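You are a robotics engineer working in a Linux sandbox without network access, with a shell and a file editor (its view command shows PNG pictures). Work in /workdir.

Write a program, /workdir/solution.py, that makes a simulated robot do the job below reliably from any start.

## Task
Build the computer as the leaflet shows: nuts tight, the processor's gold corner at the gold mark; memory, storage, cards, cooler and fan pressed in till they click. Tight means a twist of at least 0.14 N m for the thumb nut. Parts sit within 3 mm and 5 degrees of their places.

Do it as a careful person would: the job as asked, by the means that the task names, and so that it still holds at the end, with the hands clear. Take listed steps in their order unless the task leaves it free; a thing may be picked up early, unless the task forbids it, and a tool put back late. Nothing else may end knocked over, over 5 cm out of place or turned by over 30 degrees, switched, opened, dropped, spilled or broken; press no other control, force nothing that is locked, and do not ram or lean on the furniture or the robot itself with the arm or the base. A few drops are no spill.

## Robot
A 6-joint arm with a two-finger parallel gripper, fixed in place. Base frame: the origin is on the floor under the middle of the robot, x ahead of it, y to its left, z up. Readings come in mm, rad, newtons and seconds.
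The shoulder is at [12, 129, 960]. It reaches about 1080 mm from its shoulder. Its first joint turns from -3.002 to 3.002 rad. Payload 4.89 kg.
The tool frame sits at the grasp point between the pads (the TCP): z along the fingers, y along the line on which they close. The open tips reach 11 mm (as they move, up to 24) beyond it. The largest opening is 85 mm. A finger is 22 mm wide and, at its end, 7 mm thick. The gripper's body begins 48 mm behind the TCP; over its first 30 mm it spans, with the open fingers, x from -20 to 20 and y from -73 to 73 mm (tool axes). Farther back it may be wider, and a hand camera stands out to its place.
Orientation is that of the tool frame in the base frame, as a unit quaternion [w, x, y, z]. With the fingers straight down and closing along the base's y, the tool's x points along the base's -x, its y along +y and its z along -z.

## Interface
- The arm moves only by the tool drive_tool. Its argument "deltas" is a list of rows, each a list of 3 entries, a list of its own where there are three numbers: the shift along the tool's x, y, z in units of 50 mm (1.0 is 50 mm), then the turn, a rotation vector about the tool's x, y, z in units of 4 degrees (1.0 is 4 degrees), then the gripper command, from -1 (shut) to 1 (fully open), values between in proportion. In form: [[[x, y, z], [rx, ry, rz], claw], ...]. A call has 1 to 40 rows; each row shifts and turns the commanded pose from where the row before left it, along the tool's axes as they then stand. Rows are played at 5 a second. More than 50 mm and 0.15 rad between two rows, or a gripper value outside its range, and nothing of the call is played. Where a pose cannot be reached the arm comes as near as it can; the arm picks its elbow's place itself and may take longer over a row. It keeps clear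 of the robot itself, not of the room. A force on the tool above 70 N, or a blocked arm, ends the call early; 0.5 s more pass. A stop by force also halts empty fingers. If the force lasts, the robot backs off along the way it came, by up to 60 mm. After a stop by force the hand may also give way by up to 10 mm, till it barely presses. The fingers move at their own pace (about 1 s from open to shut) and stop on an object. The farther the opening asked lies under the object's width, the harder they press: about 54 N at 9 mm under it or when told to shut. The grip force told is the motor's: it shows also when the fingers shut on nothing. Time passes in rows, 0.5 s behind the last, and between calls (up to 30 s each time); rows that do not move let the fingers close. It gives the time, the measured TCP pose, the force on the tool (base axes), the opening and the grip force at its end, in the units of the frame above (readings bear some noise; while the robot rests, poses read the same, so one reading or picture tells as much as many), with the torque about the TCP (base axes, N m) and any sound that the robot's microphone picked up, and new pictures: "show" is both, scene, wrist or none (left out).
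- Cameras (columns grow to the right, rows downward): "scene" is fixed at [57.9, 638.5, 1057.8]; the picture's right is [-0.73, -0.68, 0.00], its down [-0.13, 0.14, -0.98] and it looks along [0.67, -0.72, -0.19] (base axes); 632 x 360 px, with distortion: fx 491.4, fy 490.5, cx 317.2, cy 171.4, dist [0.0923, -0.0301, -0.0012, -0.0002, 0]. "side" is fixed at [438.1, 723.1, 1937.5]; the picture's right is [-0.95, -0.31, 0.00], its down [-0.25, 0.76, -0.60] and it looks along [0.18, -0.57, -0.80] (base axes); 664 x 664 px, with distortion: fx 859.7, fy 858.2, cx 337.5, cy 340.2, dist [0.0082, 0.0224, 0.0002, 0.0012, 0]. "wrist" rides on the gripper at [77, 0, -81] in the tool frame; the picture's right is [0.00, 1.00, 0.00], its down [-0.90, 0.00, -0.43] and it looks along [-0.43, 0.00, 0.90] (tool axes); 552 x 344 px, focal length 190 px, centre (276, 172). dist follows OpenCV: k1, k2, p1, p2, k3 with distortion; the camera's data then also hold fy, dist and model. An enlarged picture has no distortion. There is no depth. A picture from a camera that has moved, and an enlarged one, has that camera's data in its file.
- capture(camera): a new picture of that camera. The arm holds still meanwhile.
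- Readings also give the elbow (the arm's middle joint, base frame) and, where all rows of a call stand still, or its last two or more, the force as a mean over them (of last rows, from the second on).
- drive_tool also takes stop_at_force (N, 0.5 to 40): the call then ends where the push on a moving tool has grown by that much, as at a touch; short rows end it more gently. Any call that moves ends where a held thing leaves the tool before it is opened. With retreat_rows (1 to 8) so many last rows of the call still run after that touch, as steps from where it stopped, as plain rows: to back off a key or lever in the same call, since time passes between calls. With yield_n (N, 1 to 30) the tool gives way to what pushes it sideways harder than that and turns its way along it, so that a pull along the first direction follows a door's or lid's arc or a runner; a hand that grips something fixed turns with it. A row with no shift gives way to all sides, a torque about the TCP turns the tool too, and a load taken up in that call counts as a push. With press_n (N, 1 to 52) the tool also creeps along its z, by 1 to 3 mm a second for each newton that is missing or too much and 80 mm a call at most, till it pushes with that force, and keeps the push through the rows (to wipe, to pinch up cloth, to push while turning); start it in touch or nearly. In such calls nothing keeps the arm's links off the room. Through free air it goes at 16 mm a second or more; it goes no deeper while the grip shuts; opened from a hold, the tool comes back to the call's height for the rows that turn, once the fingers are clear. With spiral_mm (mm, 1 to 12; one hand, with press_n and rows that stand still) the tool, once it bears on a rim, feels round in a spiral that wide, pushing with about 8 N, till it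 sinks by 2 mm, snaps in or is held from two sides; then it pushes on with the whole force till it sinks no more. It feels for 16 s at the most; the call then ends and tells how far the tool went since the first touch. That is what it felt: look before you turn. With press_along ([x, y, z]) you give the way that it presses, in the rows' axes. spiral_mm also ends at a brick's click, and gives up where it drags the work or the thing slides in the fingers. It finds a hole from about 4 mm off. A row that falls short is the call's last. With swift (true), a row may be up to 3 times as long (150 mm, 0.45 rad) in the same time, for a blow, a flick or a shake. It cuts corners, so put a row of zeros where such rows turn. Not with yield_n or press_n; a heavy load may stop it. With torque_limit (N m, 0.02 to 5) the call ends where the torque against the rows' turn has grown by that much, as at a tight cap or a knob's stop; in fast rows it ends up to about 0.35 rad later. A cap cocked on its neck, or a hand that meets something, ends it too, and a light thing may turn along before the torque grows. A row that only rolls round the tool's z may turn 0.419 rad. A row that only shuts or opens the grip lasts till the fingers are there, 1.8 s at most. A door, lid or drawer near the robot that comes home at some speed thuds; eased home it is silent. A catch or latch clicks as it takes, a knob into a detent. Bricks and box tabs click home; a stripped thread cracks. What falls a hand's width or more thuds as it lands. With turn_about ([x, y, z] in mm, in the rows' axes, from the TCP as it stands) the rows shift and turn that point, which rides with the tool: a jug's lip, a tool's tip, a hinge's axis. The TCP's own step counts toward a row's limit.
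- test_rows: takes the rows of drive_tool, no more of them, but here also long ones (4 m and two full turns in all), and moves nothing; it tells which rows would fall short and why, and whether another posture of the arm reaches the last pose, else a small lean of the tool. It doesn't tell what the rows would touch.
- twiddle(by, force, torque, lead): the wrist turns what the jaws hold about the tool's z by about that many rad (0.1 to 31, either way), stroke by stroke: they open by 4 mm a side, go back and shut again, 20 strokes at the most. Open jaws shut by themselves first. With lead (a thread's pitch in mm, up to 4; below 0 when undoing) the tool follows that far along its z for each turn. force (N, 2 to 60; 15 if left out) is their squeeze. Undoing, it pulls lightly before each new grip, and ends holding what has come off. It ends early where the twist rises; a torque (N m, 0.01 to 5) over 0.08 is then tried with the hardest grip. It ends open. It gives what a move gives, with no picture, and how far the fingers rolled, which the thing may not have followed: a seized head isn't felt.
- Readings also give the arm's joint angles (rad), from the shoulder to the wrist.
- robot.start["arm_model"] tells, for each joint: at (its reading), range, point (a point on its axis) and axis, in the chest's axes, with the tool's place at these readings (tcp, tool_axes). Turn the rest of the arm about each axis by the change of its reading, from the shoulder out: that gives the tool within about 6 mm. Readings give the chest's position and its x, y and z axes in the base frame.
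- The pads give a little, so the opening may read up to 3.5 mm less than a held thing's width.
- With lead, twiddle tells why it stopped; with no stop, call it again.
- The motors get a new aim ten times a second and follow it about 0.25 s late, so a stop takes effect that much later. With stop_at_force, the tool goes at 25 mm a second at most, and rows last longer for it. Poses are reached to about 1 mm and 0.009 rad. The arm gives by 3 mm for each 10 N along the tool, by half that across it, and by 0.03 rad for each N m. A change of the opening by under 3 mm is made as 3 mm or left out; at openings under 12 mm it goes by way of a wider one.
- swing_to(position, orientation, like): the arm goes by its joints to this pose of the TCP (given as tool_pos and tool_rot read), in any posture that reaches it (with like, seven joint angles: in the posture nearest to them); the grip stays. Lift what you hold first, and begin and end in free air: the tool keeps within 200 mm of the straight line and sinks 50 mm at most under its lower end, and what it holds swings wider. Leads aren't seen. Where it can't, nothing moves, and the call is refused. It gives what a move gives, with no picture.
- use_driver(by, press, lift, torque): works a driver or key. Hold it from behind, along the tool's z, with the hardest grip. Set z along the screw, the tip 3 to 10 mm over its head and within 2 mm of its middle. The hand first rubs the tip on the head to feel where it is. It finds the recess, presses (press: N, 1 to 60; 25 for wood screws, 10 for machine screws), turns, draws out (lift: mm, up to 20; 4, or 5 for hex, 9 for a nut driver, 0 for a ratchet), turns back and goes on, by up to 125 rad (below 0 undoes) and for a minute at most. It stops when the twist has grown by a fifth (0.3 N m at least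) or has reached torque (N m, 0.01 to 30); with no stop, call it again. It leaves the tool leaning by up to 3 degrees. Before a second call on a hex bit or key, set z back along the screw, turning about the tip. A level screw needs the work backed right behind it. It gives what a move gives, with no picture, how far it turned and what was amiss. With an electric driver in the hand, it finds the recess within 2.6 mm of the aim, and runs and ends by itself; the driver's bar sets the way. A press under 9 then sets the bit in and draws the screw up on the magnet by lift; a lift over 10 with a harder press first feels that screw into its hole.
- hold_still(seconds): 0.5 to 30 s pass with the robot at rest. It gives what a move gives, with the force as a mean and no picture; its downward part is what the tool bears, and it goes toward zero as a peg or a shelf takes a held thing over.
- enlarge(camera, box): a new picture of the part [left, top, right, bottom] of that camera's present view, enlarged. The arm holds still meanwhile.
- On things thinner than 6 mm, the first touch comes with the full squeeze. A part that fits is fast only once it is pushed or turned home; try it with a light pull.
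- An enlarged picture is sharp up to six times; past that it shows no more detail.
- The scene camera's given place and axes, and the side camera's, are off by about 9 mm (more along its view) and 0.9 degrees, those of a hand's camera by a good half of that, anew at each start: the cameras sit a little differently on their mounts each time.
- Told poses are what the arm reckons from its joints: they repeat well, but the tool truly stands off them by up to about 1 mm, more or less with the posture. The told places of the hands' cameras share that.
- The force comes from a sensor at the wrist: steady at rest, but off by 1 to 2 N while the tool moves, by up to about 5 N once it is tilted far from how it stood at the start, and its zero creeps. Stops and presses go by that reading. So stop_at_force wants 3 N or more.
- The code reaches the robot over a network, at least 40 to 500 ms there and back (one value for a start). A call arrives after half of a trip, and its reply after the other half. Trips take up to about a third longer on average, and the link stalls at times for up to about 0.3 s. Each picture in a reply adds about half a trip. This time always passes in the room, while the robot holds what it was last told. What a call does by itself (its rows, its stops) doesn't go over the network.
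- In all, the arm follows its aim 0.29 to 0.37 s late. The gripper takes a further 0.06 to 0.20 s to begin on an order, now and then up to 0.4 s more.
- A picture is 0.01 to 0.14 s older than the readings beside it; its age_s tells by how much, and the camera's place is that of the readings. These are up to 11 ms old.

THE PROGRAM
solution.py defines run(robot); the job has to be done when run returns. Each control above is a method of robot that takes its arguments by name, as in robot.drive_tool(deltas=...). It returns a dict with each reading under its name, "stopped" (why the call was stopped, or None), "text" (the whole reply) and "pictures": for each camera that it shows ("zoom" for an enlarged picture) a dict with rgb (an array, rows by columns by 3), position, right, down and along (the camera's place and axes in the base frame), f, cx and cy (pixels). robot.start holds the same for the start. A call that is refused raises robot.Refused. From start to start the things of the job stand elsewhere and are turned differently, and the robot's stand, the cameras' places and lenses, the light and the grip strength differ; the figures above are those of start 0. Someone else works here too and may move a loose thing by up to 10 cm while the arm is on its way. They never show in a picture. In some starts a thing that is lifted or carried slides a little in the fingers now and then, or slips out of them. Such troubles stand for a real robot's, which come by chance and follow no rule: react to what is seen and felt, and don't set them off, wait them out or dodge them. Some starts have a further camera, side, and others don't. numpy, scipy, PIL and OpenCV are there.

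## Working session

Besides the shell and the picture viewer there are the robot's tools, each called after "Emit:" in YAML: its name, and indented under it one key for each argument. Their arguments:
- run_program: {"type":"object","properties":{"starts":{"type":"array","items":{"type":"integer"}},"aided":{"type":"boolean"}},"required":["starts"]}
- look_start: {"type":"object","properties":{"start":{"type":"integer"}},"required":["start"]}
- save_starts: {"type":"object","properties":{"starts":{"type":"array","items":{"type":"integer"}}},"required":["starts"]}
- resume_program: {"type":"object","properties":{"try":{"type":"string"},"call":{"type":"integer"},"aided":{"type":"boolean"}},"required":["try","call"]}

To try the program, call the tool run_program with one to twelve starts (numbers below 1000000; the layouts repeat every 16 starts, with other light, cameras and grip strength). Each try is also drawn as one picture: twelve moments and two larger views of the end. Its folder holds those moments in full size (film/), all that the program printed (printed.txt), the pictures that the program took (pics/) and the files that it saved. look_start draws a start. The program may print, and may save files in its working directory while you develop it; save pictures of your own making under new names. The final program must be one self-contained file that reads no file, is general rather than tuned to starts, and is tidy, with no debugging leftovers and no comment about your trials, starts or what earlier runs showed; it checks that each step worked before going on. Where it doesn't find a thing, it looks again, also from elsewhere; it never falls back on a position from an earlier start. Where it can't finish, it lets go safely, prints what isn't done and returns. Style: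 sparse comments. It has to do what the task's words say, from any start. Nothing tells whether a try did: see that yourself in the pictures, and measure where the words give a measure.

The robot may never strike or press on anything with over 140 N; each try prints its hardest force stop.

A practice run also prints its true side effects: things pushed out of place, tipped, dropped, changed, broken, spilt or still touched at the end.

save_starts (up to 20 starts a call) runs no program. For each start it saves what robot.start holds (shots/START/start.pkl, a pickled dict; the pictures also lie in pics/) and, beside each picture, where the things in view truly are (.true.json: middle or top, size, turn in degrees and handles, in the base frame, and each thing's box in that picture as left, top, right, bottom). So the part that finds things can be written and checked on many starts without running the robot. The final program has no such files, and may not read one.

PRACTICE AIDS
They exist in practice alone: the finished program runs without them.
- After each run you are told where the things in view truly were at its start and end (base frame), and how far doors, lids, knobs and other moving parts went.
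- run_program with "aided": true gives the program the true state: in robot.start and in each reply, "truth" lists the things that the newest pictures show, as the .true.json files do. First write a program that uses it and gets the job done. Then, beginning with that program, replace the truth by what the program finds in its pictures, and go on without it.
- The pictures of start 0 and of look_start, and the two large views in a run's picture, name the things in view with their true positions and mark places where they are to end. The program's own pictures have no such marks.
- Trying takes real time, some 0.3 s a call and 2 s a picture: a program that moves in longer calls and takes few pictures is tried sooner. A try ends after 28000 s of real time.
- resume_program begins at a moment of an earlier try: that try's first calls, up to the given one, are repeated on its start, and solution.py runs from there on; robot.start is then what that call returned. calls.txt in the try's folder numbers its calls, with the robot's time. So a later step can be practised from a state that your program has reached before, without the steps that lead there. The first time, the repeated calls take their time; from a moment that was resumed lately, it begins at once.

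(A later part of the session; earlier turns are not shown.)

```bash
cd /workdir; cat src/d_arm.py src/e_bench.py
```

```text
# ---------------------------------------------------------------- the arm

CAMERA = pose((77.1, 0, -81.7), [[0, -0.90288, -0.42989], [1, 0, 0], [0, -0.42989, 0.90288]])
PICTURE, FOCAL = np.array([552.0, 344.0]), 190.0
DOWN = pose(rotation=np.diag([-1.0, 1, -1]))
SHOULDER = np.array([60.0, 0, 960])
UPPER_ARM, FOREARM, WRIST_SIDE, WRIST_AHEAD, WRIST_TO_TCP = 425.0, 392.0, 134.0, 100.0, 242.0
FULL_OPEN = 85.0


def hand(yaw, tilt=0.0):
    """The tool's turn with the camera looking toward yaw and the fingers leaning that way by tilt."""
    return turn(Z, yaw) @ turn(Y, -tilt) @ DOWN


def bearing(point):
    return np.arctan2(point[1] - SHOULDER[1], point[0] - SHOULDER[0])


def tip_reach(width):
    return np.interp(width, (0, 15, 25, 40, 55, 70, 85.3), (24.3, 24.6, 24.3, 23.0, 20.4, 16.5, 11.1))


@functools.lru_cache(None)
def hand_shape(width):
    s, half, tip = Shape(), width / 2, tip_reach(width)
    bent = 0.8 * (1 - width / FULL_OPEN)
    knuckle = 37 + 31.5 * np.cos(bent) + 4 * np.sin(bent), -93 + 31.5 * np.sin(bent) - 4 * np.cos(bent)
    joint = half + 32, tip - 49
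    middle = (joint[0] + knuckle[0]) / 2, (joint[1] + knuckle[1]) / 2
    for x, inner, outer, back, front in (
            (6, half, half + 7.3, tip - 38, tip), (9.3, half, half + 7.3, tip - 38, tip - 1.7),
            (11, half, half + 7.3, tip - 38, tip - 5), (7.5, half + 7, half + 14.5, tip - 42, tip - 6),
            (14, half + 1, half + 20, tip - 50, tip - 37), (19.5, half + 1, joint[0], tip - 60, tip - 42)):
        s.solid(-x, x, inner, outer, back, front).solid(-x, x, -outer, -inner, back, front)
    for y, back, front in ((max(joint[0], middle[0]), middle[1], -48),
                           (max(knuckle[0], middle[0]), knuckle[1] - 7, min(middle[1] + 5, -48))):
        s.solid(-20, 20, -y, y, back, front)
    s.solid(-39, 39, -28, 28, -290, -88).solid(-28, 28, -42, 42, -290, -70)
    return s.solid(-57, -28, -25, 25, -135, -80)


CAMERA_BODY = Shape().solid(63, 102, -17, 17, -123, -77).solid(30, 70, -8, 8, -138, -105)


def posture(T):
    """Joint angles, spare reach, and the elbow and wrist points for a tool pose; None if out of reach."""
    z = T[:3, 2]
    wrist = T[:3, 3] - WRIST_TO_TCP * z - SHOULDER
    radius = np.hypot(*wrist[:2])
    if radius < 2 * WRIST_SIDE:
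        return None
    pan = np.arctan2(wrist[1], wrist[0]) - np.arcsin(WRIST_SIDE / radius)
    out, left = np.array([np.cos(pan), np.sin(pan), 0]), np.array([-np.sin(pan), np.cos(pan), 0])
    if abs(z @ left) > 0.93:
        return None
    ahead = unit(cross(z, left))
    inner = wrist - WRIST_AHEAD * ahead - WRIST_SIDE * left
    span = np.linalg.norm(inner)
    spare = UPPER_ARM + FOREARM - span
    if spare < 1 or span < 200:
        return None
    bend = np.arccos((span ** 2 - UPPER_ARM ** 2 - FOREARM ** 2) / (2 * UPPER_ARM * FOREARM))
    lift = np.arctan2(inner @ out, inner[2]) - np.arctan2(FOREARM * np.sin(bend), UPPER_ARM + FOREARM * np.cos(bend))
    pitch = lift + bend + np.arctan2(ahead[2], ahead @ out)
    roll = np.arctan2(T[:3, 1] @ ahead, T[:3, 1] @ cross(ahead, z))
    if not -0.6 < pitch < 4.2:
        return None
    elbow = UPPER_ARM * (np.sin(lift) * out + np.cos(lift) * Z)
    joints = np.array([pan, lift, bend, pitch, np.arccos(z @ left), roll])
    return joints, spare, SHOULDER + np.array([elbow, inner, inner + WRIST_SIDE * left, wrist])


def tool_pose(joints):
    pan, lift, bend, pitch, swing, roll = joints
    out, left = np.array([np.cos(pan), np.sin(pan), 0]), np.array([-np.sin(pan), np.cos(pan), 0])
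    upper, fore = (np.sin(a) * out + np.cos(a) * Z for a in (lift, lift + bend))
    ahead = np.cos(pitch - lift - bend) * out + np.sin(pitch - lift - bend) * Z
    z = np.cos(swing) * left + np.sin(swing) * cross(left, ahead)
    y = np.sin(roll) * ahead + np.cos(roll) * cross(ahead, z)
    wrist = SHOULDER + UPPER_ARM * upper + FOREARM * fore + WRIST_SIDE * left + WRIST_AHEAD * ahead
    return pose(wrist + WRIST_TO_TCP * z, np.stack([cross(y, z), y, z], 1))


def reachable(T, spare=4.0):
    found = posture(T)
    return found is not None and found[1] >= spare and abs(found[0][5]) < 2.95


def between(A, B, step=44.0, angle=0.13):
    """Poses on the straight line from A to B, without A."""
    distance, turned = gap(A, B)
    count = max(1, int(np.ceil(max(distance / step, turned / angle))))
    return [blend(A, B, t) for t in np.arange(1, count + 1) / count]


def polyline(*poses, step=44.0, angle=0.13):
    return [T for A, B in zip(poses, poses[1:]) if not np.allclose(A, B) for T in between(A, B, step, angle)]


def sweep(A, B):
    """Poses from A to B with all joints turning evenly."""
    a, b = posture(A)[0], posture(B)[0]
    coarse = [tool_pose(a + t * (b - a)) for t in np.linspace(0, 1, 7)]
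    count = max(1, int(np.ceil(6 * max(np.max(np.divide(gap(P, Q), (44, 0.13))) for P, Q in zip(coarse, coarse[1:])))))
    return [tool_pose(a + t * (b - a)) for t in np.arange(1, count + 1) / count]


def lifted(T, height, least=0):
    """T raised by height, and drawn in toward the robot by least, or as far as its reach needs."""
    inward = -unit((T[:3, 3] - SHOULDER) * (1, 1, 0))
    for pull in range(least, 300, 4):
        up = shift(*(inward * pull + Z * height)) @ T
        found = posture(up)
        if found is not None and found[1] >= 3:
            return up
    return None


def robot_boxes(T, width):
    points = posture(T)[2]
    links = []
        along = unit(b - a)
        across = unit(cross(along, (0.1, 0.2, 1)))
        links.append([(a + b) / 2, along, across, cross(along, across), (np.linalg.norm(b - a) / 2 + 45, 48, 48)])
    return np.concatenate([hand_shape(round(width)).boxes(T), CAMERA_BODY.boxes(T), links])


def clearance(A, B, most=30.0):
    """A lower bound of the distance between two sets of boxes, negative where they overlap."""
    offset = B[None, :, 0] - A[:, None, 0]
    outside = np.maximum(np.abs(np.einsum('abk,bjk->abj', offset, B[:, 1:4])) - B[:, 4], 0)
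    i, j = np.nonzero(np.linalg.norm(outside, axis=2) < most + np.linalg.norm(A[:, 4], axis=1)[:, None])
    if not len(i):
        return most
    a, b = A[i, 1:4], B[j, 1:4]
    crossed = np.cross(a[:, :, None], b[:, None]).reshape(-1, 9, 3)
    axes = np.concatenate([a, b, crossed / (np.linalg.norm(crossed, axis=2, keepdims=True) + 1e-9)], 1)
    spans = np.concatenate([a * A[i, 4, :, None], b * B[j, 4, :, None]], 1)
    apart = np.abs(axes @ offset[i, j, :, None])[..., 0] - np.abs(axes @ spans.transpose(0, 2, 1)).sum(2)
    return min(most, np.where(np.abs(axes).sum(2) > 0.5, apart, -np.inf).max(1).min())


class Arm:
    """Tracks the commanded pose (aim) beside the measured one (at)."""

    def __init__(self, robot):
        self.robot = robot
        self.mount, self.white = np.eye(4), np.ones(3)
        self.clicks, self.settled, self.least_width = 0, 1, 0
        self.read(robot.start)
        self.aim = self.at.copy()
        self.opening = FULL_OPEN if self.width > 80 else 0.0 if self.grip_force > 10 else self.width

    def read(self, reply):
        w, x, y, z = reply['tool_rot']
        self.at = pose(reply['tool_pos'], Rotation.from_quat([x, y, z, w]).as_matrix())
        self.width, self.text, self.stopped = reply['width'], reply['text'], reply['stopped']
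        self.force = np.array(reply.get('mean force', reply['ft_force']))
        self.torque, self.grip_force = np.array(reply['wrist_torque']), reply['grip_force']
        self.clicks += sum(line.count('snap') + line.count('click') for line in self.text.splitlines() if line.startswith('heard'))

    def play(self, path, **options):
        """Drives through the poses; False if something stopped it."""
        for first in range(0, len(path), 40):
            part = [self.aim] + path[first:first + 40]
            steps = [as_six(inv(A) @ B) for A, B in zip(part, part[1:])]
            claw = float(np.clip(2 * self.opening / FULL_OPEN - 1, -1, 1))
            rows = [[(s[:3] / 50).tolist(), (s[3:] / (4 * DEG)).tolist(), claw] for s in steps]
            self.read(self.robot.drive_tool(deltas=rows, **options))
            log('play', self, part, options)  # dev
            self.aim = part[-1]
            short = bool(self.stopped) or 'out of reach' in self.text
            if short or 'press_n' in options:
                self.aim, self.settled = self.at.copy(), 0
            if "on the row's line" in self.text:
                fine = [T for A, B in zip(part, part[1:]) for T in between(A, B, 0.2, 0.002)]
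                self.aim = min(fine, key=lambda T: np.dot(gap(T, self.at), (1, 30)))
            if self.least_width > 0 and (self.width < self.least_width or 'left the tool' in self.text):
                raise Lost('it slipped from the fingers')
            if short:
                return False
        return True

    def line(self, *targets, step=44.0, angle=0.13, rest=0, **options):
        return self.play(polyline(self.aim, *targets, step=step, angle=angle) + [targets[-1]] * rest, **options)

    def glide(self, path):
        """A move through free air that ends at rest. Where it ends tells what the arm truly aims at."""
        if not self.play(path + path[-1:]):
            raise Failed('the arm was stopped on its way')
        self.settled = min(self.settled + 1, 4)
        self.aim = blend(self.aim, self.at, 1 / self.settled)

    def move(self, *targets, step=44.0):
        self.glide(polyline(self.aim, *targets, step=step) or [self.aim])

    def push(self, force, rows, **options):
        """Pushes straight down till the wrist reads that force."""
        self.play([self.aim] * rows, press_n=float(np.clip(force, 1, 52)), press_along=(-self.aim[2, :3]).tolist(),
                  **options)

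    def ease(self, idle):
        """Takes the load off after a push; idle is what the wrist reads in free air."""
        for _ in range(3):
            if self.force[2] > max(1, idle + 1) + 2.5:
                self.push(idle + 1, 2 + int(self.force[2] / 6))

    def grip(self, opening):
        self.opening = float(np.clip(opening, 0, FULL_OPEN))
        self.play([self.aim] * 2)

    def look(self, zoom=1.0, at=(276, 172)):
        """A picture from the hand's camera, enlarged about a pixel."""
        if zoom <= 1.02:
            picture = self.robot.capture(camera='wrist')['pictures']['wrist']
        else:
            half = PICTURE / 2 / zoom
            at = np.clip(at, half, PICTURE - half)
            picture = self.robot.enlarge(camera='wrist', box=np.r_[at - half, at + half].tolist())['pictures']['zoom']
        view = View(picture, self.at, self.width, self.mount, self.white)
        log('look', self, view)  # dev
        return view

    def look_at(self, points, margin=8.0):
        """A picture enlarged to hold these points with a margin around them."""
        local = apply(inv(self.at @ CAMERA @ self.mount), points)
        depth = np.maximum(local[:, 2:], 20)
        uv, border = FOCAL * local[:, :2] / depth + PICTURE / 2, FOCAL * margin / depth
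        low, high = np.maximum((uv - border).min(0), 0), np.minimum((uv + border).max(0), PICTURE)
        return self.look(min(5, *(PICTURE / np.maximum(high - low, 1))), (low + high) / 2)
# ---------------------------------------------------------------- what stands where

DESK_GUESS = 740.0
ROOM = (Shape().solid(-1500, 540, -265, 600, -100, -TRAY_HEIGHT).solid(535, 640, -900, 600, -100, 1500)
        .solid(-900, -470, 5, 95, -TRAY_HEIGHT, 35))
LEAFLET_LEAN = turn(X, 62 * DEG)


class Bench:
    """The parts with their poses, as far as they are known, and the search for them in pictures."""

    def __init__(self):
        self.parts = make_parts()
        self.tray, self.rack, self.board = (self.parts[name] for name in ('tray', 'rack', 'mainboard'))
        self.tray.fixed = self.rack.fixed = True
        self.scenery = []

    @property
    def desk(self):
        return DESK_GUESS if self.tray.T is None else self.tray.T[2, 3] - TRAY_HEIGHT

    def loose(self):
        return [part for part in self.parts.values() if not part.fixed]

    def others(self, *without):
        return self.scenery + [(p.shape, p.T) for p in self.parts.values() if p.T is not None and p not in without]

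    def obstacles(self, *without):
        room = [] if self.tray.T is None else [(ROOM, self.tray.T)]
        floor = Shape().solid(-2000, 2000, -2000, 2000, 0, self.desk - (0 if not room else 60))
        return np.concatenate([shape.boxes(T) for shape, T in self.others(*without) + room + [(floor, np.eye(4))]])

    def on_desk(self, point):
        if self.tray.T is None:
            return np.hypot(*point[:2]) < 1300
        x, y, _ = apply(inv(self.tray.T), point)
        return -620 < x < 540 and -300 < y < 330

    def free_places(self, part):
        """Poses in which the part could be stood on the desk, with costs, the nearest first."""
        if not part.rests or not part.fold:
            return
        corners = part.shape.corners(UPRIGHT)
        middle = (corners.min(0) + corners.max(0)) / 2
        standing = shift(-middle[0], -middle[1], -corners[:, 2].min())
        now = apply(part.T, middle)
        spots = apply(self.tray.T, [(x, y, -TRAY_HEIGHT) for x in range(-440, 500, 20) for y in range(-230, 120, 20)])
        options = [(np.linalg.norm((spot - now)[:2]) / 100 + abs(k) / 12, spot, k * 15 * DEG)
                   for spot in spots for k in range(-11, 13)]
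        others = np.concatenate([shape.boxes(T) for shape, T in self.others(part)])
        yaw, offered = yaw_of(part.T), []
        for cost, spot, turned in sorted(options, key=lambda option: option[0]):
            T = flat(*spot, yaw + turned) @ standing
            x, y, _ = apply(inv(self.tray.T) @ T, corners).T
            if x.min() < -460 or x.max() > 510 or y.min() < -255:
                continue
            if not any(gap(T, other)[0] < 50 and gap(T, other)[1] < 0.1 for other in offered):
                if clearance(part.shape.boxes(T), others, 10) >= 10:
                    offered.append(T)
                    yield T, cost
                    if len(offered) > 150:
                        return

    def guesses(self, part, views, level):
        """Rough poses and search frames, one for each rest and each unexplained patch of the part's colour."""
        grounds = self.tray, self.rack, self.board, self.parts['pad']
        standing, all_others = self.others(part, *grounds), self.others(part)
        for rest, anchor, span in part.rests:
            height = apply(rest, anchor)[2] - part.shape.corners(rest)[:, 2].min()
            tried = []
            for view in views:
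                for middle in view.blobs(part.cue, level + height, *part.area):
                    if not self.on_desk(middle) or any(np.linalg.norm(middle - other) < span for other in tried):
                        continue
                    behind = view.on_level(view.project(middle[None]), level)
                    if not view.blocked(middle[None], all_others)[0] and not view.blocked(behind, standing)[0]:
                        tried.append(middle)
                        yield shift(*middle), shift(*anchor) @ inv(rest), span

    def find(self, part, views, level=None, shape=None, near=None):
        """The best fit of the part anywhere in these views, or None."""
        shape, others = shape or part.shape, self.others(part)
        sectors = 8 // part.fold if part.fold else 1
        rough = []
        for place, frame, span in self.guesses(part, views, self.desk if level is None else level):
            if near is not None and np.linalg.norm((place[:3, 3] - near[0])[:2]) > near[1]:
                continue
            spans, grain = (span, span, 0, 0, 0, np.pi / 8 if part.fold else 0), np.clip(span / 4, 1.5, 5)
            fits = [Fit(shape, place @ turn(Z, k * np.pi / 4) @ inv(frame), views, PLANAR, others, frame)
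                    for k in range(sectors)]
            rough += [(fit.search(spans, grain), grain) for fit in fits]
        best, least = None, 0.45
        for fit, grain in sorted(rough, key=lambda pair: -pair[0].score)[:8]:
            fit.search((grain, grain, 0, 0, 0, 0.08 if part.fold else 0), 1.5).refine((2, 1, 0.5))
            quality = fit.quality()
            say('    cand', part.name, fit.T[:3, 3].round(), round(fit.score, 2), round(fit.support, 2), round(fit.colour_match(), 2), fit.seen, round(quality, 2))  # dev
            if quality > least:
                best, least = fit, quality
        return best

    def find_leaflet(self, views):
        self.scenery = []
        start = self.tray.T @ shift(60, 195, -TRAY_HEIGHT) @ LEAFLET_LEAN
        fit = Fit(leaflet_shape(), start, views, (50, 50, 1e-3, 0.05, 1e-6, 1), self.others(), inv(LEAFLET_LEAN))
        fit.search((140, 65, 0, 0, 0, 0.2), 7).refine((4, 2, 1))
        say('leaflet', as_six(inv(self.tray.T) @ fit.T @ inv(LEAFLET_LEAN)), fit.support, fit.colour_match())  # dev
        self.scenery = [(fit.shape, fit.T if fit.support > 0.5 else start @ fit.frame @ shift(y=-50) @ LEAFLET_LEAN)]

    def find_rack(self, views):
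        stocked = rack_shape()
        for name, place in RACK_PLACES.items():
            stocked.include(self.parts[name].shape, place)
        fit = self.find(self.rack, views, shape=stocked)
        if fit is not None:
            self.rack.T = fit.T
            for name, place in RACK_PLACES.items():
                self.parts[name].T = fit.T @ shift(*place)
        return fit

    def find_loose(self, views):
        """Looks for all that lies on the desk and has no known place."""
        pad = self.parts['pad']
        for part in self.loose():
            if part.T is None:
                fit = self.find_on_pad(views) if part.name == 'processor' and pad.T is not None else None
                fit = self.find_in_rack(part, views) if part.name in RACK_PLACES else fit
                fit = fit or self.find(part, views)
                if fit is not None:
                    part.T = fit.T
                say('found', part.name, None if fit is None else (as_six(fit.T), round(fit.quality(), 2)))  # dev

    def find_in_rack(self, part, views):
        if self.rack.T is None:
            return None
        T = self.rack.T @ shift(*RACK_PLACES[part.name])
        fit = Fit(part.shape, T, views, (30, 2, 1, 0.03, 1e-6, 0.02), self.others(part))
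        fit.search((30, 2, 0, 0, 0, 0), 1).refine()
        return fit if fit.quality() > 0.45 else None

    def find_on_pad(self, views):
        processor, pad = self.parts['processor'], self.parts['pad']
        fits = [Fit(processor.shape, pad.T @ flat(0, 0, PAD_HEIGHT, k * np.pi / 2), views, PLANAR, self.others(processor))
                .search((8, 8, 0, 0, 0, 0.3), 1.5).refine() for k in range(4)]
        best = max(fits, key=Fit.quality)
        return best if best.quality() > 0.45 else None
```

```bash
cd /workdir; cat src/f_grips.py src/g_hands.py
```

```text
# ---------------------------------------------------------------- where to take hold

PAD_DEPTH = 10.0
TILTS = (0, 8, -8, 15, -15, 22, -22, 30, -30)
STEEP = TILTS + (38, -38, 45, -45, 52, -52, 60, -60, 68, -68)


class Grip:
    """The tool's pose in a part's frame, with the fingers' ends around a point."""

    def __init__(self, point, width, gape, yaw, tilt, cost):
        self.point, self.yaw, self.tilt, self.width, self.gape = point, yaw * DEG, tilt * DEG, width, gape
        self.pads = shift(z=tip_reach(width) - PAD_DEPTH)
        self.T = shift(*point) @ hand(self.yaw, self.tilt) @ inv(self.pads)
        self.cost = cost + abs(tilt) / 15
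        self.label = (point, yaw, tilt)  # dev

    def opening(self, angle=0.0):
        return min(FULL_OPEN, self.width + self.gape + 30 * abs(angle))


def grips(points, width, gape, yaws=(0,), tilts=TILTS, cost=0.0):
    """Grips at these points, of which the first is the best."""
    return [Grip(point, width, gape, yaw, tilt, cost + np.linalg.norm(np.subtract(point, points[0])) / 20)
            for point in points for yaw in yaws for tilt in tilts]


GRIPS = {
    'spacer': grips([(0, 0, 13)], 12.8, 12),
    'nut': grips([(0, 0, 13)], 20.8, 11),
    'mainboard': grips([(-97.2, y, 20) for y in (4, -12, 20)], 23.8, 9, (90, -90)),
    'processor': grips([(0, 0, PAD_DEPTH + 1.9)], 36.4, 4.4, (0, 180), TILTS[:3]),
    'storage module': grips([(x, 0, 14) for x in (0, 14, -14)], 21.8, 10) + grips([(0, 0, 14)], 79.8, 6, (90,), cost=4),
    'memory stick': grips([(x, 0, 30) for x in (0, 15, -15, 30, -30, 42, -42)], 6.2, 9, (0,), STEEP),
    'graphics card': grips([(x, -7.3, 59) for x in (5, -10, 20, -25, -36)], 16.3, 10, (0, 180), STEEP),
    'network card': grips([(x, -1.5, z) for z in (50, 44) for x in (0, -9, 6)], 4.6, 9, (0, 180), STEEP),
    'drive': grips([(x, 0, 58) for x in (0, 15, -15, 30, -30)], 7, 10, (0,), STEEP),
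    'power supply': grips([(0, y, 66) for y in (0, 12, -12)], 39.4, 12, (90,), STEEP),
    'cooler': grips([(0, y, 90) for y in (0, 12, -12, 24, -24)], 40, 12, (90, -90), STEEP),
    'fan': grips([(x, 0, 22) for x in (0, 2, -2)], 79.5, 6, (0,), STEEP)}


def strain(tool, width, rise, obstacles):
    """How awkward the pose is for the hand: near the end of its reach, or near other things."""
    spare, roll = np.inf, 0.0
    for T in (raised(tool, rise), tool, tool @ shift(z=-40)):
        found = posture(T)
        if found is None or found[1] < 4 or abs(found[0][5]) > 2.85:
            return np.inf
        spare, roll = min(spare, found[1]), max(roll, abs(found[0][5]))
    if clearance(robot_boxes(tool, width), obstacles, 1) < -0.5:
        return np.inf
    room = clearance(robot_boxes(raised(tool, 5), width), obstacles, 6)
    return 0.7 * (6 - room) + 0.1 * max(0, 15 - spare) + 0.2 * roll


class Stance:
    """A grip on a part at one of its like poses. Where the arm can't reach a true grip, the jaws may stand askew
    by a little; the part lines up with them as it is lifted."""

    def __init__(self, grip, T, askew=np.zeros(3)):
        self.grip, self.T, self.askew, self.cost = grip, T, askew, np.inf
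        self.opening = grip.opening(np.linalg.norm(askew))

    def tool(self):
        point = shift(*apply(self.T, self.grip.point))
        return point @ turn(self.askew) @ inv(point) @ self.T @ self.grip.T


class Planner:
    """Chooses the grip that serves best at both ends of a part's way."""

    def __init__(self, part, choices, obstacles):
        self.part, self.obstacles = part, obstacles
        own = part.shape.boxes(UPRIGHT)
        self.choices = [grip for grip in sorted(choices, key=lambda grip: grip.cost) if 0.5 < clearance(
            np.r_[hand_shape(round(grip.opening())).boxes(grip.T), CAMERA_BODY.boxes(grip.T)], own, 1)]

    def leeways(self, T, grip):
        """Turns by which the jaws may stand askew, with their costs."""
        axis, angles, rate = Z, range(2, 26, 2) if self.part.name in RACK_PLACES else (), 0.6
        if self.part.kind == 'mainboard':
            axis, angles, rate = (T @ turn(Z, grip.yaw))[:3, 0], (2, 4, 6, 8), 1.0
        return [(np.zeros(3), 0)] + [(axis * side * a * DEG, 1 + rate * a) for a in angles for side in (1, -1)]

    def taking(self, grip, T):
        best = Stance(grip, T)
        for S in self.part.alike:
            for askew, extra in self.leeways(T @ S, grip):
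                if extra < best.cost:
                    stance = Stance(grip, T @ S, askew)
                    stance.cost = extra + strain(stance.tool(), stance.opening, 20, self.obstacles)
                    best = min(best, stance, key=lambda stance: stance.cost)
        return best

    def placing(self, grip, T, rise):
        stances = [Stance(grip, T @ S) for S in self.part.alike]
        for stance in stances:
            stance.cost = strain(stance.tool(), min(stance.opening, grip.width + 5), rise, self.obstacles)
        return min(stances, key=lambda stance: stance.cost)

    def best(self, taking, placing, least=np.inf):
        """The cost and both stances of the best grip."""
        found = least, None, None
        for grip in self.choices:
            if grip.cost < found[0]:
                end = placing(grip)
                if grip.cost + end.cost < found[0]:
                    start = taking(grip)
                    if grip.cost + end.cost + start.cost < found[0]:
                        found = grip.cost + end.cost + start.cost, start, end
        return found

    def plan(self, goal, rise, stops):
        """Stances for taking and placing, and whether they reach the goal or only a stop for a new grip."""
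        taking = functools.cache(lambda grip: self.taking(grip, self.part.T))
        placing = functools.cache(lambda grip: self.placing(grip, goal, rise))
        least, start, end = self.best(taking, placing)
        direct, tried = True, 0
        for stop, extra in stops if least > 7 else ():
            if extra + 4 >= least or (tried > 12 and start is not None):
                break
            onward = self.best(lambda grip: self.taking(grip, stop), placing, least - extra - 4)
            if onward[1] is not None:
                tried += 1
                leg = self.best(taking, lambda grip: self.placing(grip, stop, 20), least - extra - 4 - onward[0])
                if leg[1] is not None:
                    least, start, end, direct = extra + 4 + onward[0] + leg[0], leg[1], leg[2], False
        say('PLAN', self.part.name, start and (start.grip.label, round(np.linalg.norm(start.askew) / DEG)), round(least, 1), direct, tried)  # dev
        if start is None:
            raise Failed(f'found no way to grip the {self.part.name}')
        return start, end, direct


# ---------------------------------------------------------------- moving, looking, taking

class Handler:
    """Moves the hand about the bench, and takes and carries parts."""

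    def __init__(self, robot):
        self.arm, self.bench = Arm(robot), Bench()
        self.held, self.grasp, self.hold, self.taken = None, None, None, None

    def body(self, T):
        boxes = robot_boxes(T, self.arm.opening if self.held is None else self.grasp.width)
        return boxes if self.held is None else np.concatenate([boxes, self.held.shape.boxes(T @ self.hold)])

    def lowest(self, T):
        boxes = self.body(T)
        return (boxes[:, 0, 2] - np.abs(boxes[:, 1:4, 2] * boxes[:, 4]).sum(1)).min()

    def route(self, goal):
        """Up, across above all loose things, and down to the goal."""
        start, obstacles = self.arm.aim, self.bench.obstacles(self.held)
        best, most = None, -np.inf
        if gap(start, goal)[0] < 45 and gap(start, goal)[1] < 0.1 and goal[2, 3] > start[2, 3]:
            return between(start, goal)
        for height, pull in ((125, 0), (165, 0), (165, 70), (220, 40), (220, 140), (300, 220)):
            tops = [lifted(T, max(0, self.bench.desk + height - self.lowest(T))) for T in (start, goal)]
            ends = [None if T is None else lifted(T, 0, pull) for T in tops]
            if any(T is None for T in ends):
                continue
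            cruise = sweep(*ends)
            path = polyline(start, tops[0], ends[0]) + cruise + polyline(ends[1], tops[1], goal)
            if all(posture(T) is not None for T in path):
                room = [clearance(self.body(T), obstacles) for T in [start] + path]
                allowed = [min(20, room[0] + gap(T, start)[0] / 12, room[-1] + gap(T, goal)[0] / 12) - 3 for T in path]
                worst = min(np.subtract(room[1:], allowed).min(), min(map(self.lowest, cruise)) - self.bench.desk - 105)
                if worst > most:
                    best, most = path, worst
                if worst >= 0:
                    break
        say('route', height, pull, round(most, 1))  # dev
        if most < -8:
            raise Failed('found no free way')
        return best

    def travel(self, goal):
        self.arm.glide(self.route(goal))

    def find_tray(self):
        bench, arm = self.bench, self.arm
        for way in np.radians((-10, -45, 25, -80, 60)):
            self.travel(turn(Z, way) @ shift(480, 0, 1150) @ hand(0, 25 * DEG))
            overview = arm.look()
            fit = bench.find(bench.tray, [arm.look(2, (u, 135)) for u in (150, 276, 402)])
            if fit is not None and fit.quality() > 0.5:
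                bench.tray.T = fit.T
                return overview
        raise Failed('found no tray')

    def calibrate(self):
        """Views of the tray from several sides give the camera's true place on the hand."""
        bench, arm = self.bench, self.arm
        middle, views = apply(bench.tray.T, (50, -10, 0)), []
        for spin, lean in ((140, 20), (70, 20), (0, 0), (-90, 20)):
            rotation = turn(Z, bearing(middle)) @ turn(Y, -lean * DEG) @ hand(spin * DEG)
            self.travel(lifted(shift(*middle) @ rotation @ shift(z=-190), 0))
            views.append(arm.look(1.3))
        return views

    def scan(self):
        """Pictures of the whole desk."""
        tray, views = self.bench.tray.T, []
        stations = [lifted(shift(*apply(tray, (x, -150, 320))) @ hand(yaw_of(tray) + 90 * DEG, 3 * DEG), 0)
                    for x in (-350, -100, 150, 400)]
        if gap(self.arm.aim, stations[-1])[0] < gap(self.arm.aim, stations[0])[0]:
            stations.reverse()
        for station in stations:
            self.travel(station)
            views += [self.arm.look(2.1, (276, v)) for v in (82, 180)]
        return views

    def survey(self):
        bench, arm = self.bench, self.arm
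        overview = self.find_tray()
        bench.find_leaflet([overview])
        close, views = self.calibrate(), self.scan()
        white = np.median([view.rgb[::4, ::4] for view in views], axis=(0, 1, 2))
        arm.white[:] = white / white.mean()
        fit = calibrate(Fit(bench.tray.shape, bench.tray.T, close + views, (20, 20, 5, 0.002, 0.002, 0.05)), arm.mount)
        say('tray', as_six(fit.T), 'support', fit.support, 'mount', as_six(arm.mount))  # dev
        if fit.support < 0.6:
            raise Failed('could not measure the tray')
        bench.tray.T = fit.T
        bench.find_leaflet([overview] + views)
        bench.find_rack(views)
        bench.find_loose(views)

    def look_at(self, part, T, margin=10.0):
        return self.arm.look_at(part.shape.corners(T), margin)

    def confirm(self, part, views, span):
        """Refits a part about where it is thought to be; False if it isn't there."""
        level = inv(pose(rotation=part.T[:3, :3]))
        turning = 0.05 if part.fold else 1e-6
        lean = 0.02 if part.name in RACK_PLACES else 1e-6
        fit = Fit(part.shape, part.T, views, (span, span, 1, lean, 1e-6, turning), self.bench.others(part), level)
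        fit.search((span, span, 0, 0, 0, turning if part.fold else 0), span / 5).refine()
        say('confirm', part.name, as_six(inv(part.T @ level) @ fit.T @ level), 'sup %.2f q %.2f' % (fit.support, fit.quality()), fit.seen)  # dev
        there = fit.quality() > 0.5 or (fit.support > 0.7 and fit.seen > 0.15 * len(part.shape.points))
        if there:
            part.T = fit.T
        return there

    def review(self, views):
        """Checks the loose parts that these views show, and looks for those that are gone."""
        for part in self.bench.loose():
            if part.T is not None and part is not self.held:
                shown = max(len(view.outline(part.shape, part.T, self.bench.others(part))[0]) for view in views)
                if shown > 0.3 * len(part.shape.points) and not self.confirm(part, views, 4):
                    part.T = None
        self.bench.find_loose(views)

    def look_around(self, point):
        """Looks again at all that lies near the point, and over the whole desk if something is missing."""
        above = shift(*point[:2], self.bench.desk) @ hand(bearing(point), -10 * DEG) @ shift(z=-250)
        self.travel(lifted(above, 0))
        self.review([self.arm.look_at(np.array([(*point[:2], self.bench.desk)]), 170)])
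        if any(part.T is None for part in self.bench.loose()):
            self.review(self.scan())

    def approach(self, part, stance):
        """Comes up to the grip with a look from afar and one from near by; False if the part has gone."""
        arm = self.arm
        part.T, arm.opening = stance.T, stance.opening
        self.travel(lifted(stance.tool() @ shift(z=-95), 0))
        for back, span in ((30, 5), (0, 2)):
            if not self.confirm(part, [self.look_at(part, part.T)], span):
                return False
            stance.T = part.T
            if part.kind == 'processor' and not back:
                return self.touch_down(part, stance)
            if not arm.line(stance.tool() @ shift(z=-back), step=5, rest=1, stop_at_force=5):
                return False
        return True

    def touch_down(self, part, stance):
        """Rests the fingertips on the processor's board, either side of its lid."""
        arm = self.arm
        arm.line(stance.tool() @ shift(z=-6), step=5)
        touched = not arm.line(raised(stance.tool(), -4), step=2, rest=1, stop_at_force=3)
        above = arm.at[2, 3] - stance.tool()[2, 3]
        say('touch_down', touched, above)  # dev
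        if not touched or abs(above + 1.3) > 2:
            return False
        part.T = stance.T = raised(part.T, above + 1.3)
        return True

    def take(self, part, stance):
        """Grips the part and lifts it a little; False if that didn't work."""
        arm, grip = self.arm, stance.grip
        if self.approach(part, stance):
            arm.grip(0)
            if abs(arm.width - grip.width + 1) < 4 + 25 * np.linalg.norm(stance.askew):
                hold = inv(arm.at) @ stance.tool() @ inv(grip.T)
                hold[1, 3] = inv(grip.T)[1, 3]
                self.held, self.grasp, self.hold, self.taken = part, grip, hold, hold
                arm.settled, arm.least_width = 0, max(1, 0.6 * grip.width - 1.5)
                arm.move(raised(arm.aim, 20), step=10)
                return True
            arm.grip(stance.opening)
        arm.move(lifted(arm.aim @ shift(z=-40), 0))
        self.look_around(part.T[:3, 3])
        return False

    def refit_held(self, views):
        """Measures how the part sits in the jaws: as it was taken, unless it has clearly slid."""
        part, frame = self.held, inv(self.taken) @ self.grasp.pads
        others = [(shape, inv(views[-1].tool) @ T) for shape, T in self.bench.others(part)]
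        views = [view.from_tool() for view in views]
        fit = Fit(part.shape, self.taken, views, (0.5, 0.7, 0.4, 0.01, 0.008, 0.01), others, frame).refine()
        slid = Fit(part.shape, self.taken, views, (5, 0.7, 5, 0.01, 0.1, 0.01), others, frame)
        slid.T = fit.T
        slid.search((8, 0, 10, 0, 0.2, 0), 1.3).refine((1.5, 1, 0.5, 0.3))
        gain = slid.evidence(fit) - fit.evidence(slid)
        say('held', part.name, *[(as_six(inv(f.start @ frame) @ f.T @ frame) * (1, 1, 1, 1e3, 1e3, 1e3)).round(1) for f in (fit, slid)], 'sup %.2f %.2f gain %.2f' % (fit.support, slid.support, gain), fit.seen, 'SLID' * int(gain > 0.25))  # dev
        self.hold = slid.T if gain > 0.25 else fit.T
        part.T = self.arm.at @ self.hold
        log('truth', self)  # dev

    def refit_base(self, base, views, goal):
        """The base's pose as these views show it around the goal."""
        frame = shift(*apply(inv(base.T), goal[:3, 3]))
        fit = Fit(base.shape, base.T, views, (1, 1, 0.7, 0.002, 0.002, 0.004), self.bench.others(base), frame)
        if base is not self.bench.tray:
            fit.search((1.5, 1.5, 0, 0, 0, 0), 0.75)
        fit.refine()
        say('base', base.name, (as_six(inv(base.T @ frame) @ fit.T @ frame) * (1, 1, 1, 1e3, 1e3, 1e3)).round(1), 'sup %.2f' % fit.support, fit.seen)  # dev
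        return fit.T

    def line_up(self, seat, goal):
        """Brings the held part just above its guides, and returns the goal as seen from there."""
        arm, part, base = self.arm, self.held, self.bench.parts[seat.base]
        relative, views = inv(base.T) @ goal, []
        self.travel(lifted(raised(goal, seat.depth + 25) @ inv(self.hold), 0))
        for _ in range(2):
            if views:
                arm.line(raised(goal, seat.depth + 6) @ inv(self.hold), step=5, rest=1, stop_at_force=5)
            views.append(arm.look_at(np.r_[part.shape.corners(goal), part.shape.corners(arm.at @ self.hold)], 22))
            self.refit_held(views)
            goal = self.refit_base(base, views[-1:], goal) @ relative
        arm.move(raised(goal, seat.depth + 3) @ inv(self.hold))
        return goal

    def let_go(self, gape=6.0):
        arm, part = self.arm, self.held
        part.T = arm.at @ self.hold
        self.held, arm.settled, arm.least_width = None, 0, 0
        arm.grip(self.grasp.width + gape)

    def set_down(self, goal):
        """Stands the held part on the desk."""
        arm = self.arm
        self.travel(lifted(raised(goal, 25) @ inv(self.hold), 0))
        self.refit_held([self.look_at(self.held, arm.at @ self.hold)])
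        arm.move(raised(goal, 10) @ inv(self.hold))
        arm.line(raised(goal, -5) @ inv(self.hold), step=3, rest=1, stop_at_force=4)
        part = self.held
        self.let_go(10)
        part.T = flat(*part.T[:2, 3], goal[2, 3], yaw_of(part.T @ inv(goal))) @ pose(rotation=goal[:3, :3])
        arm.move(arm.aim @ shift(z=-40))
```

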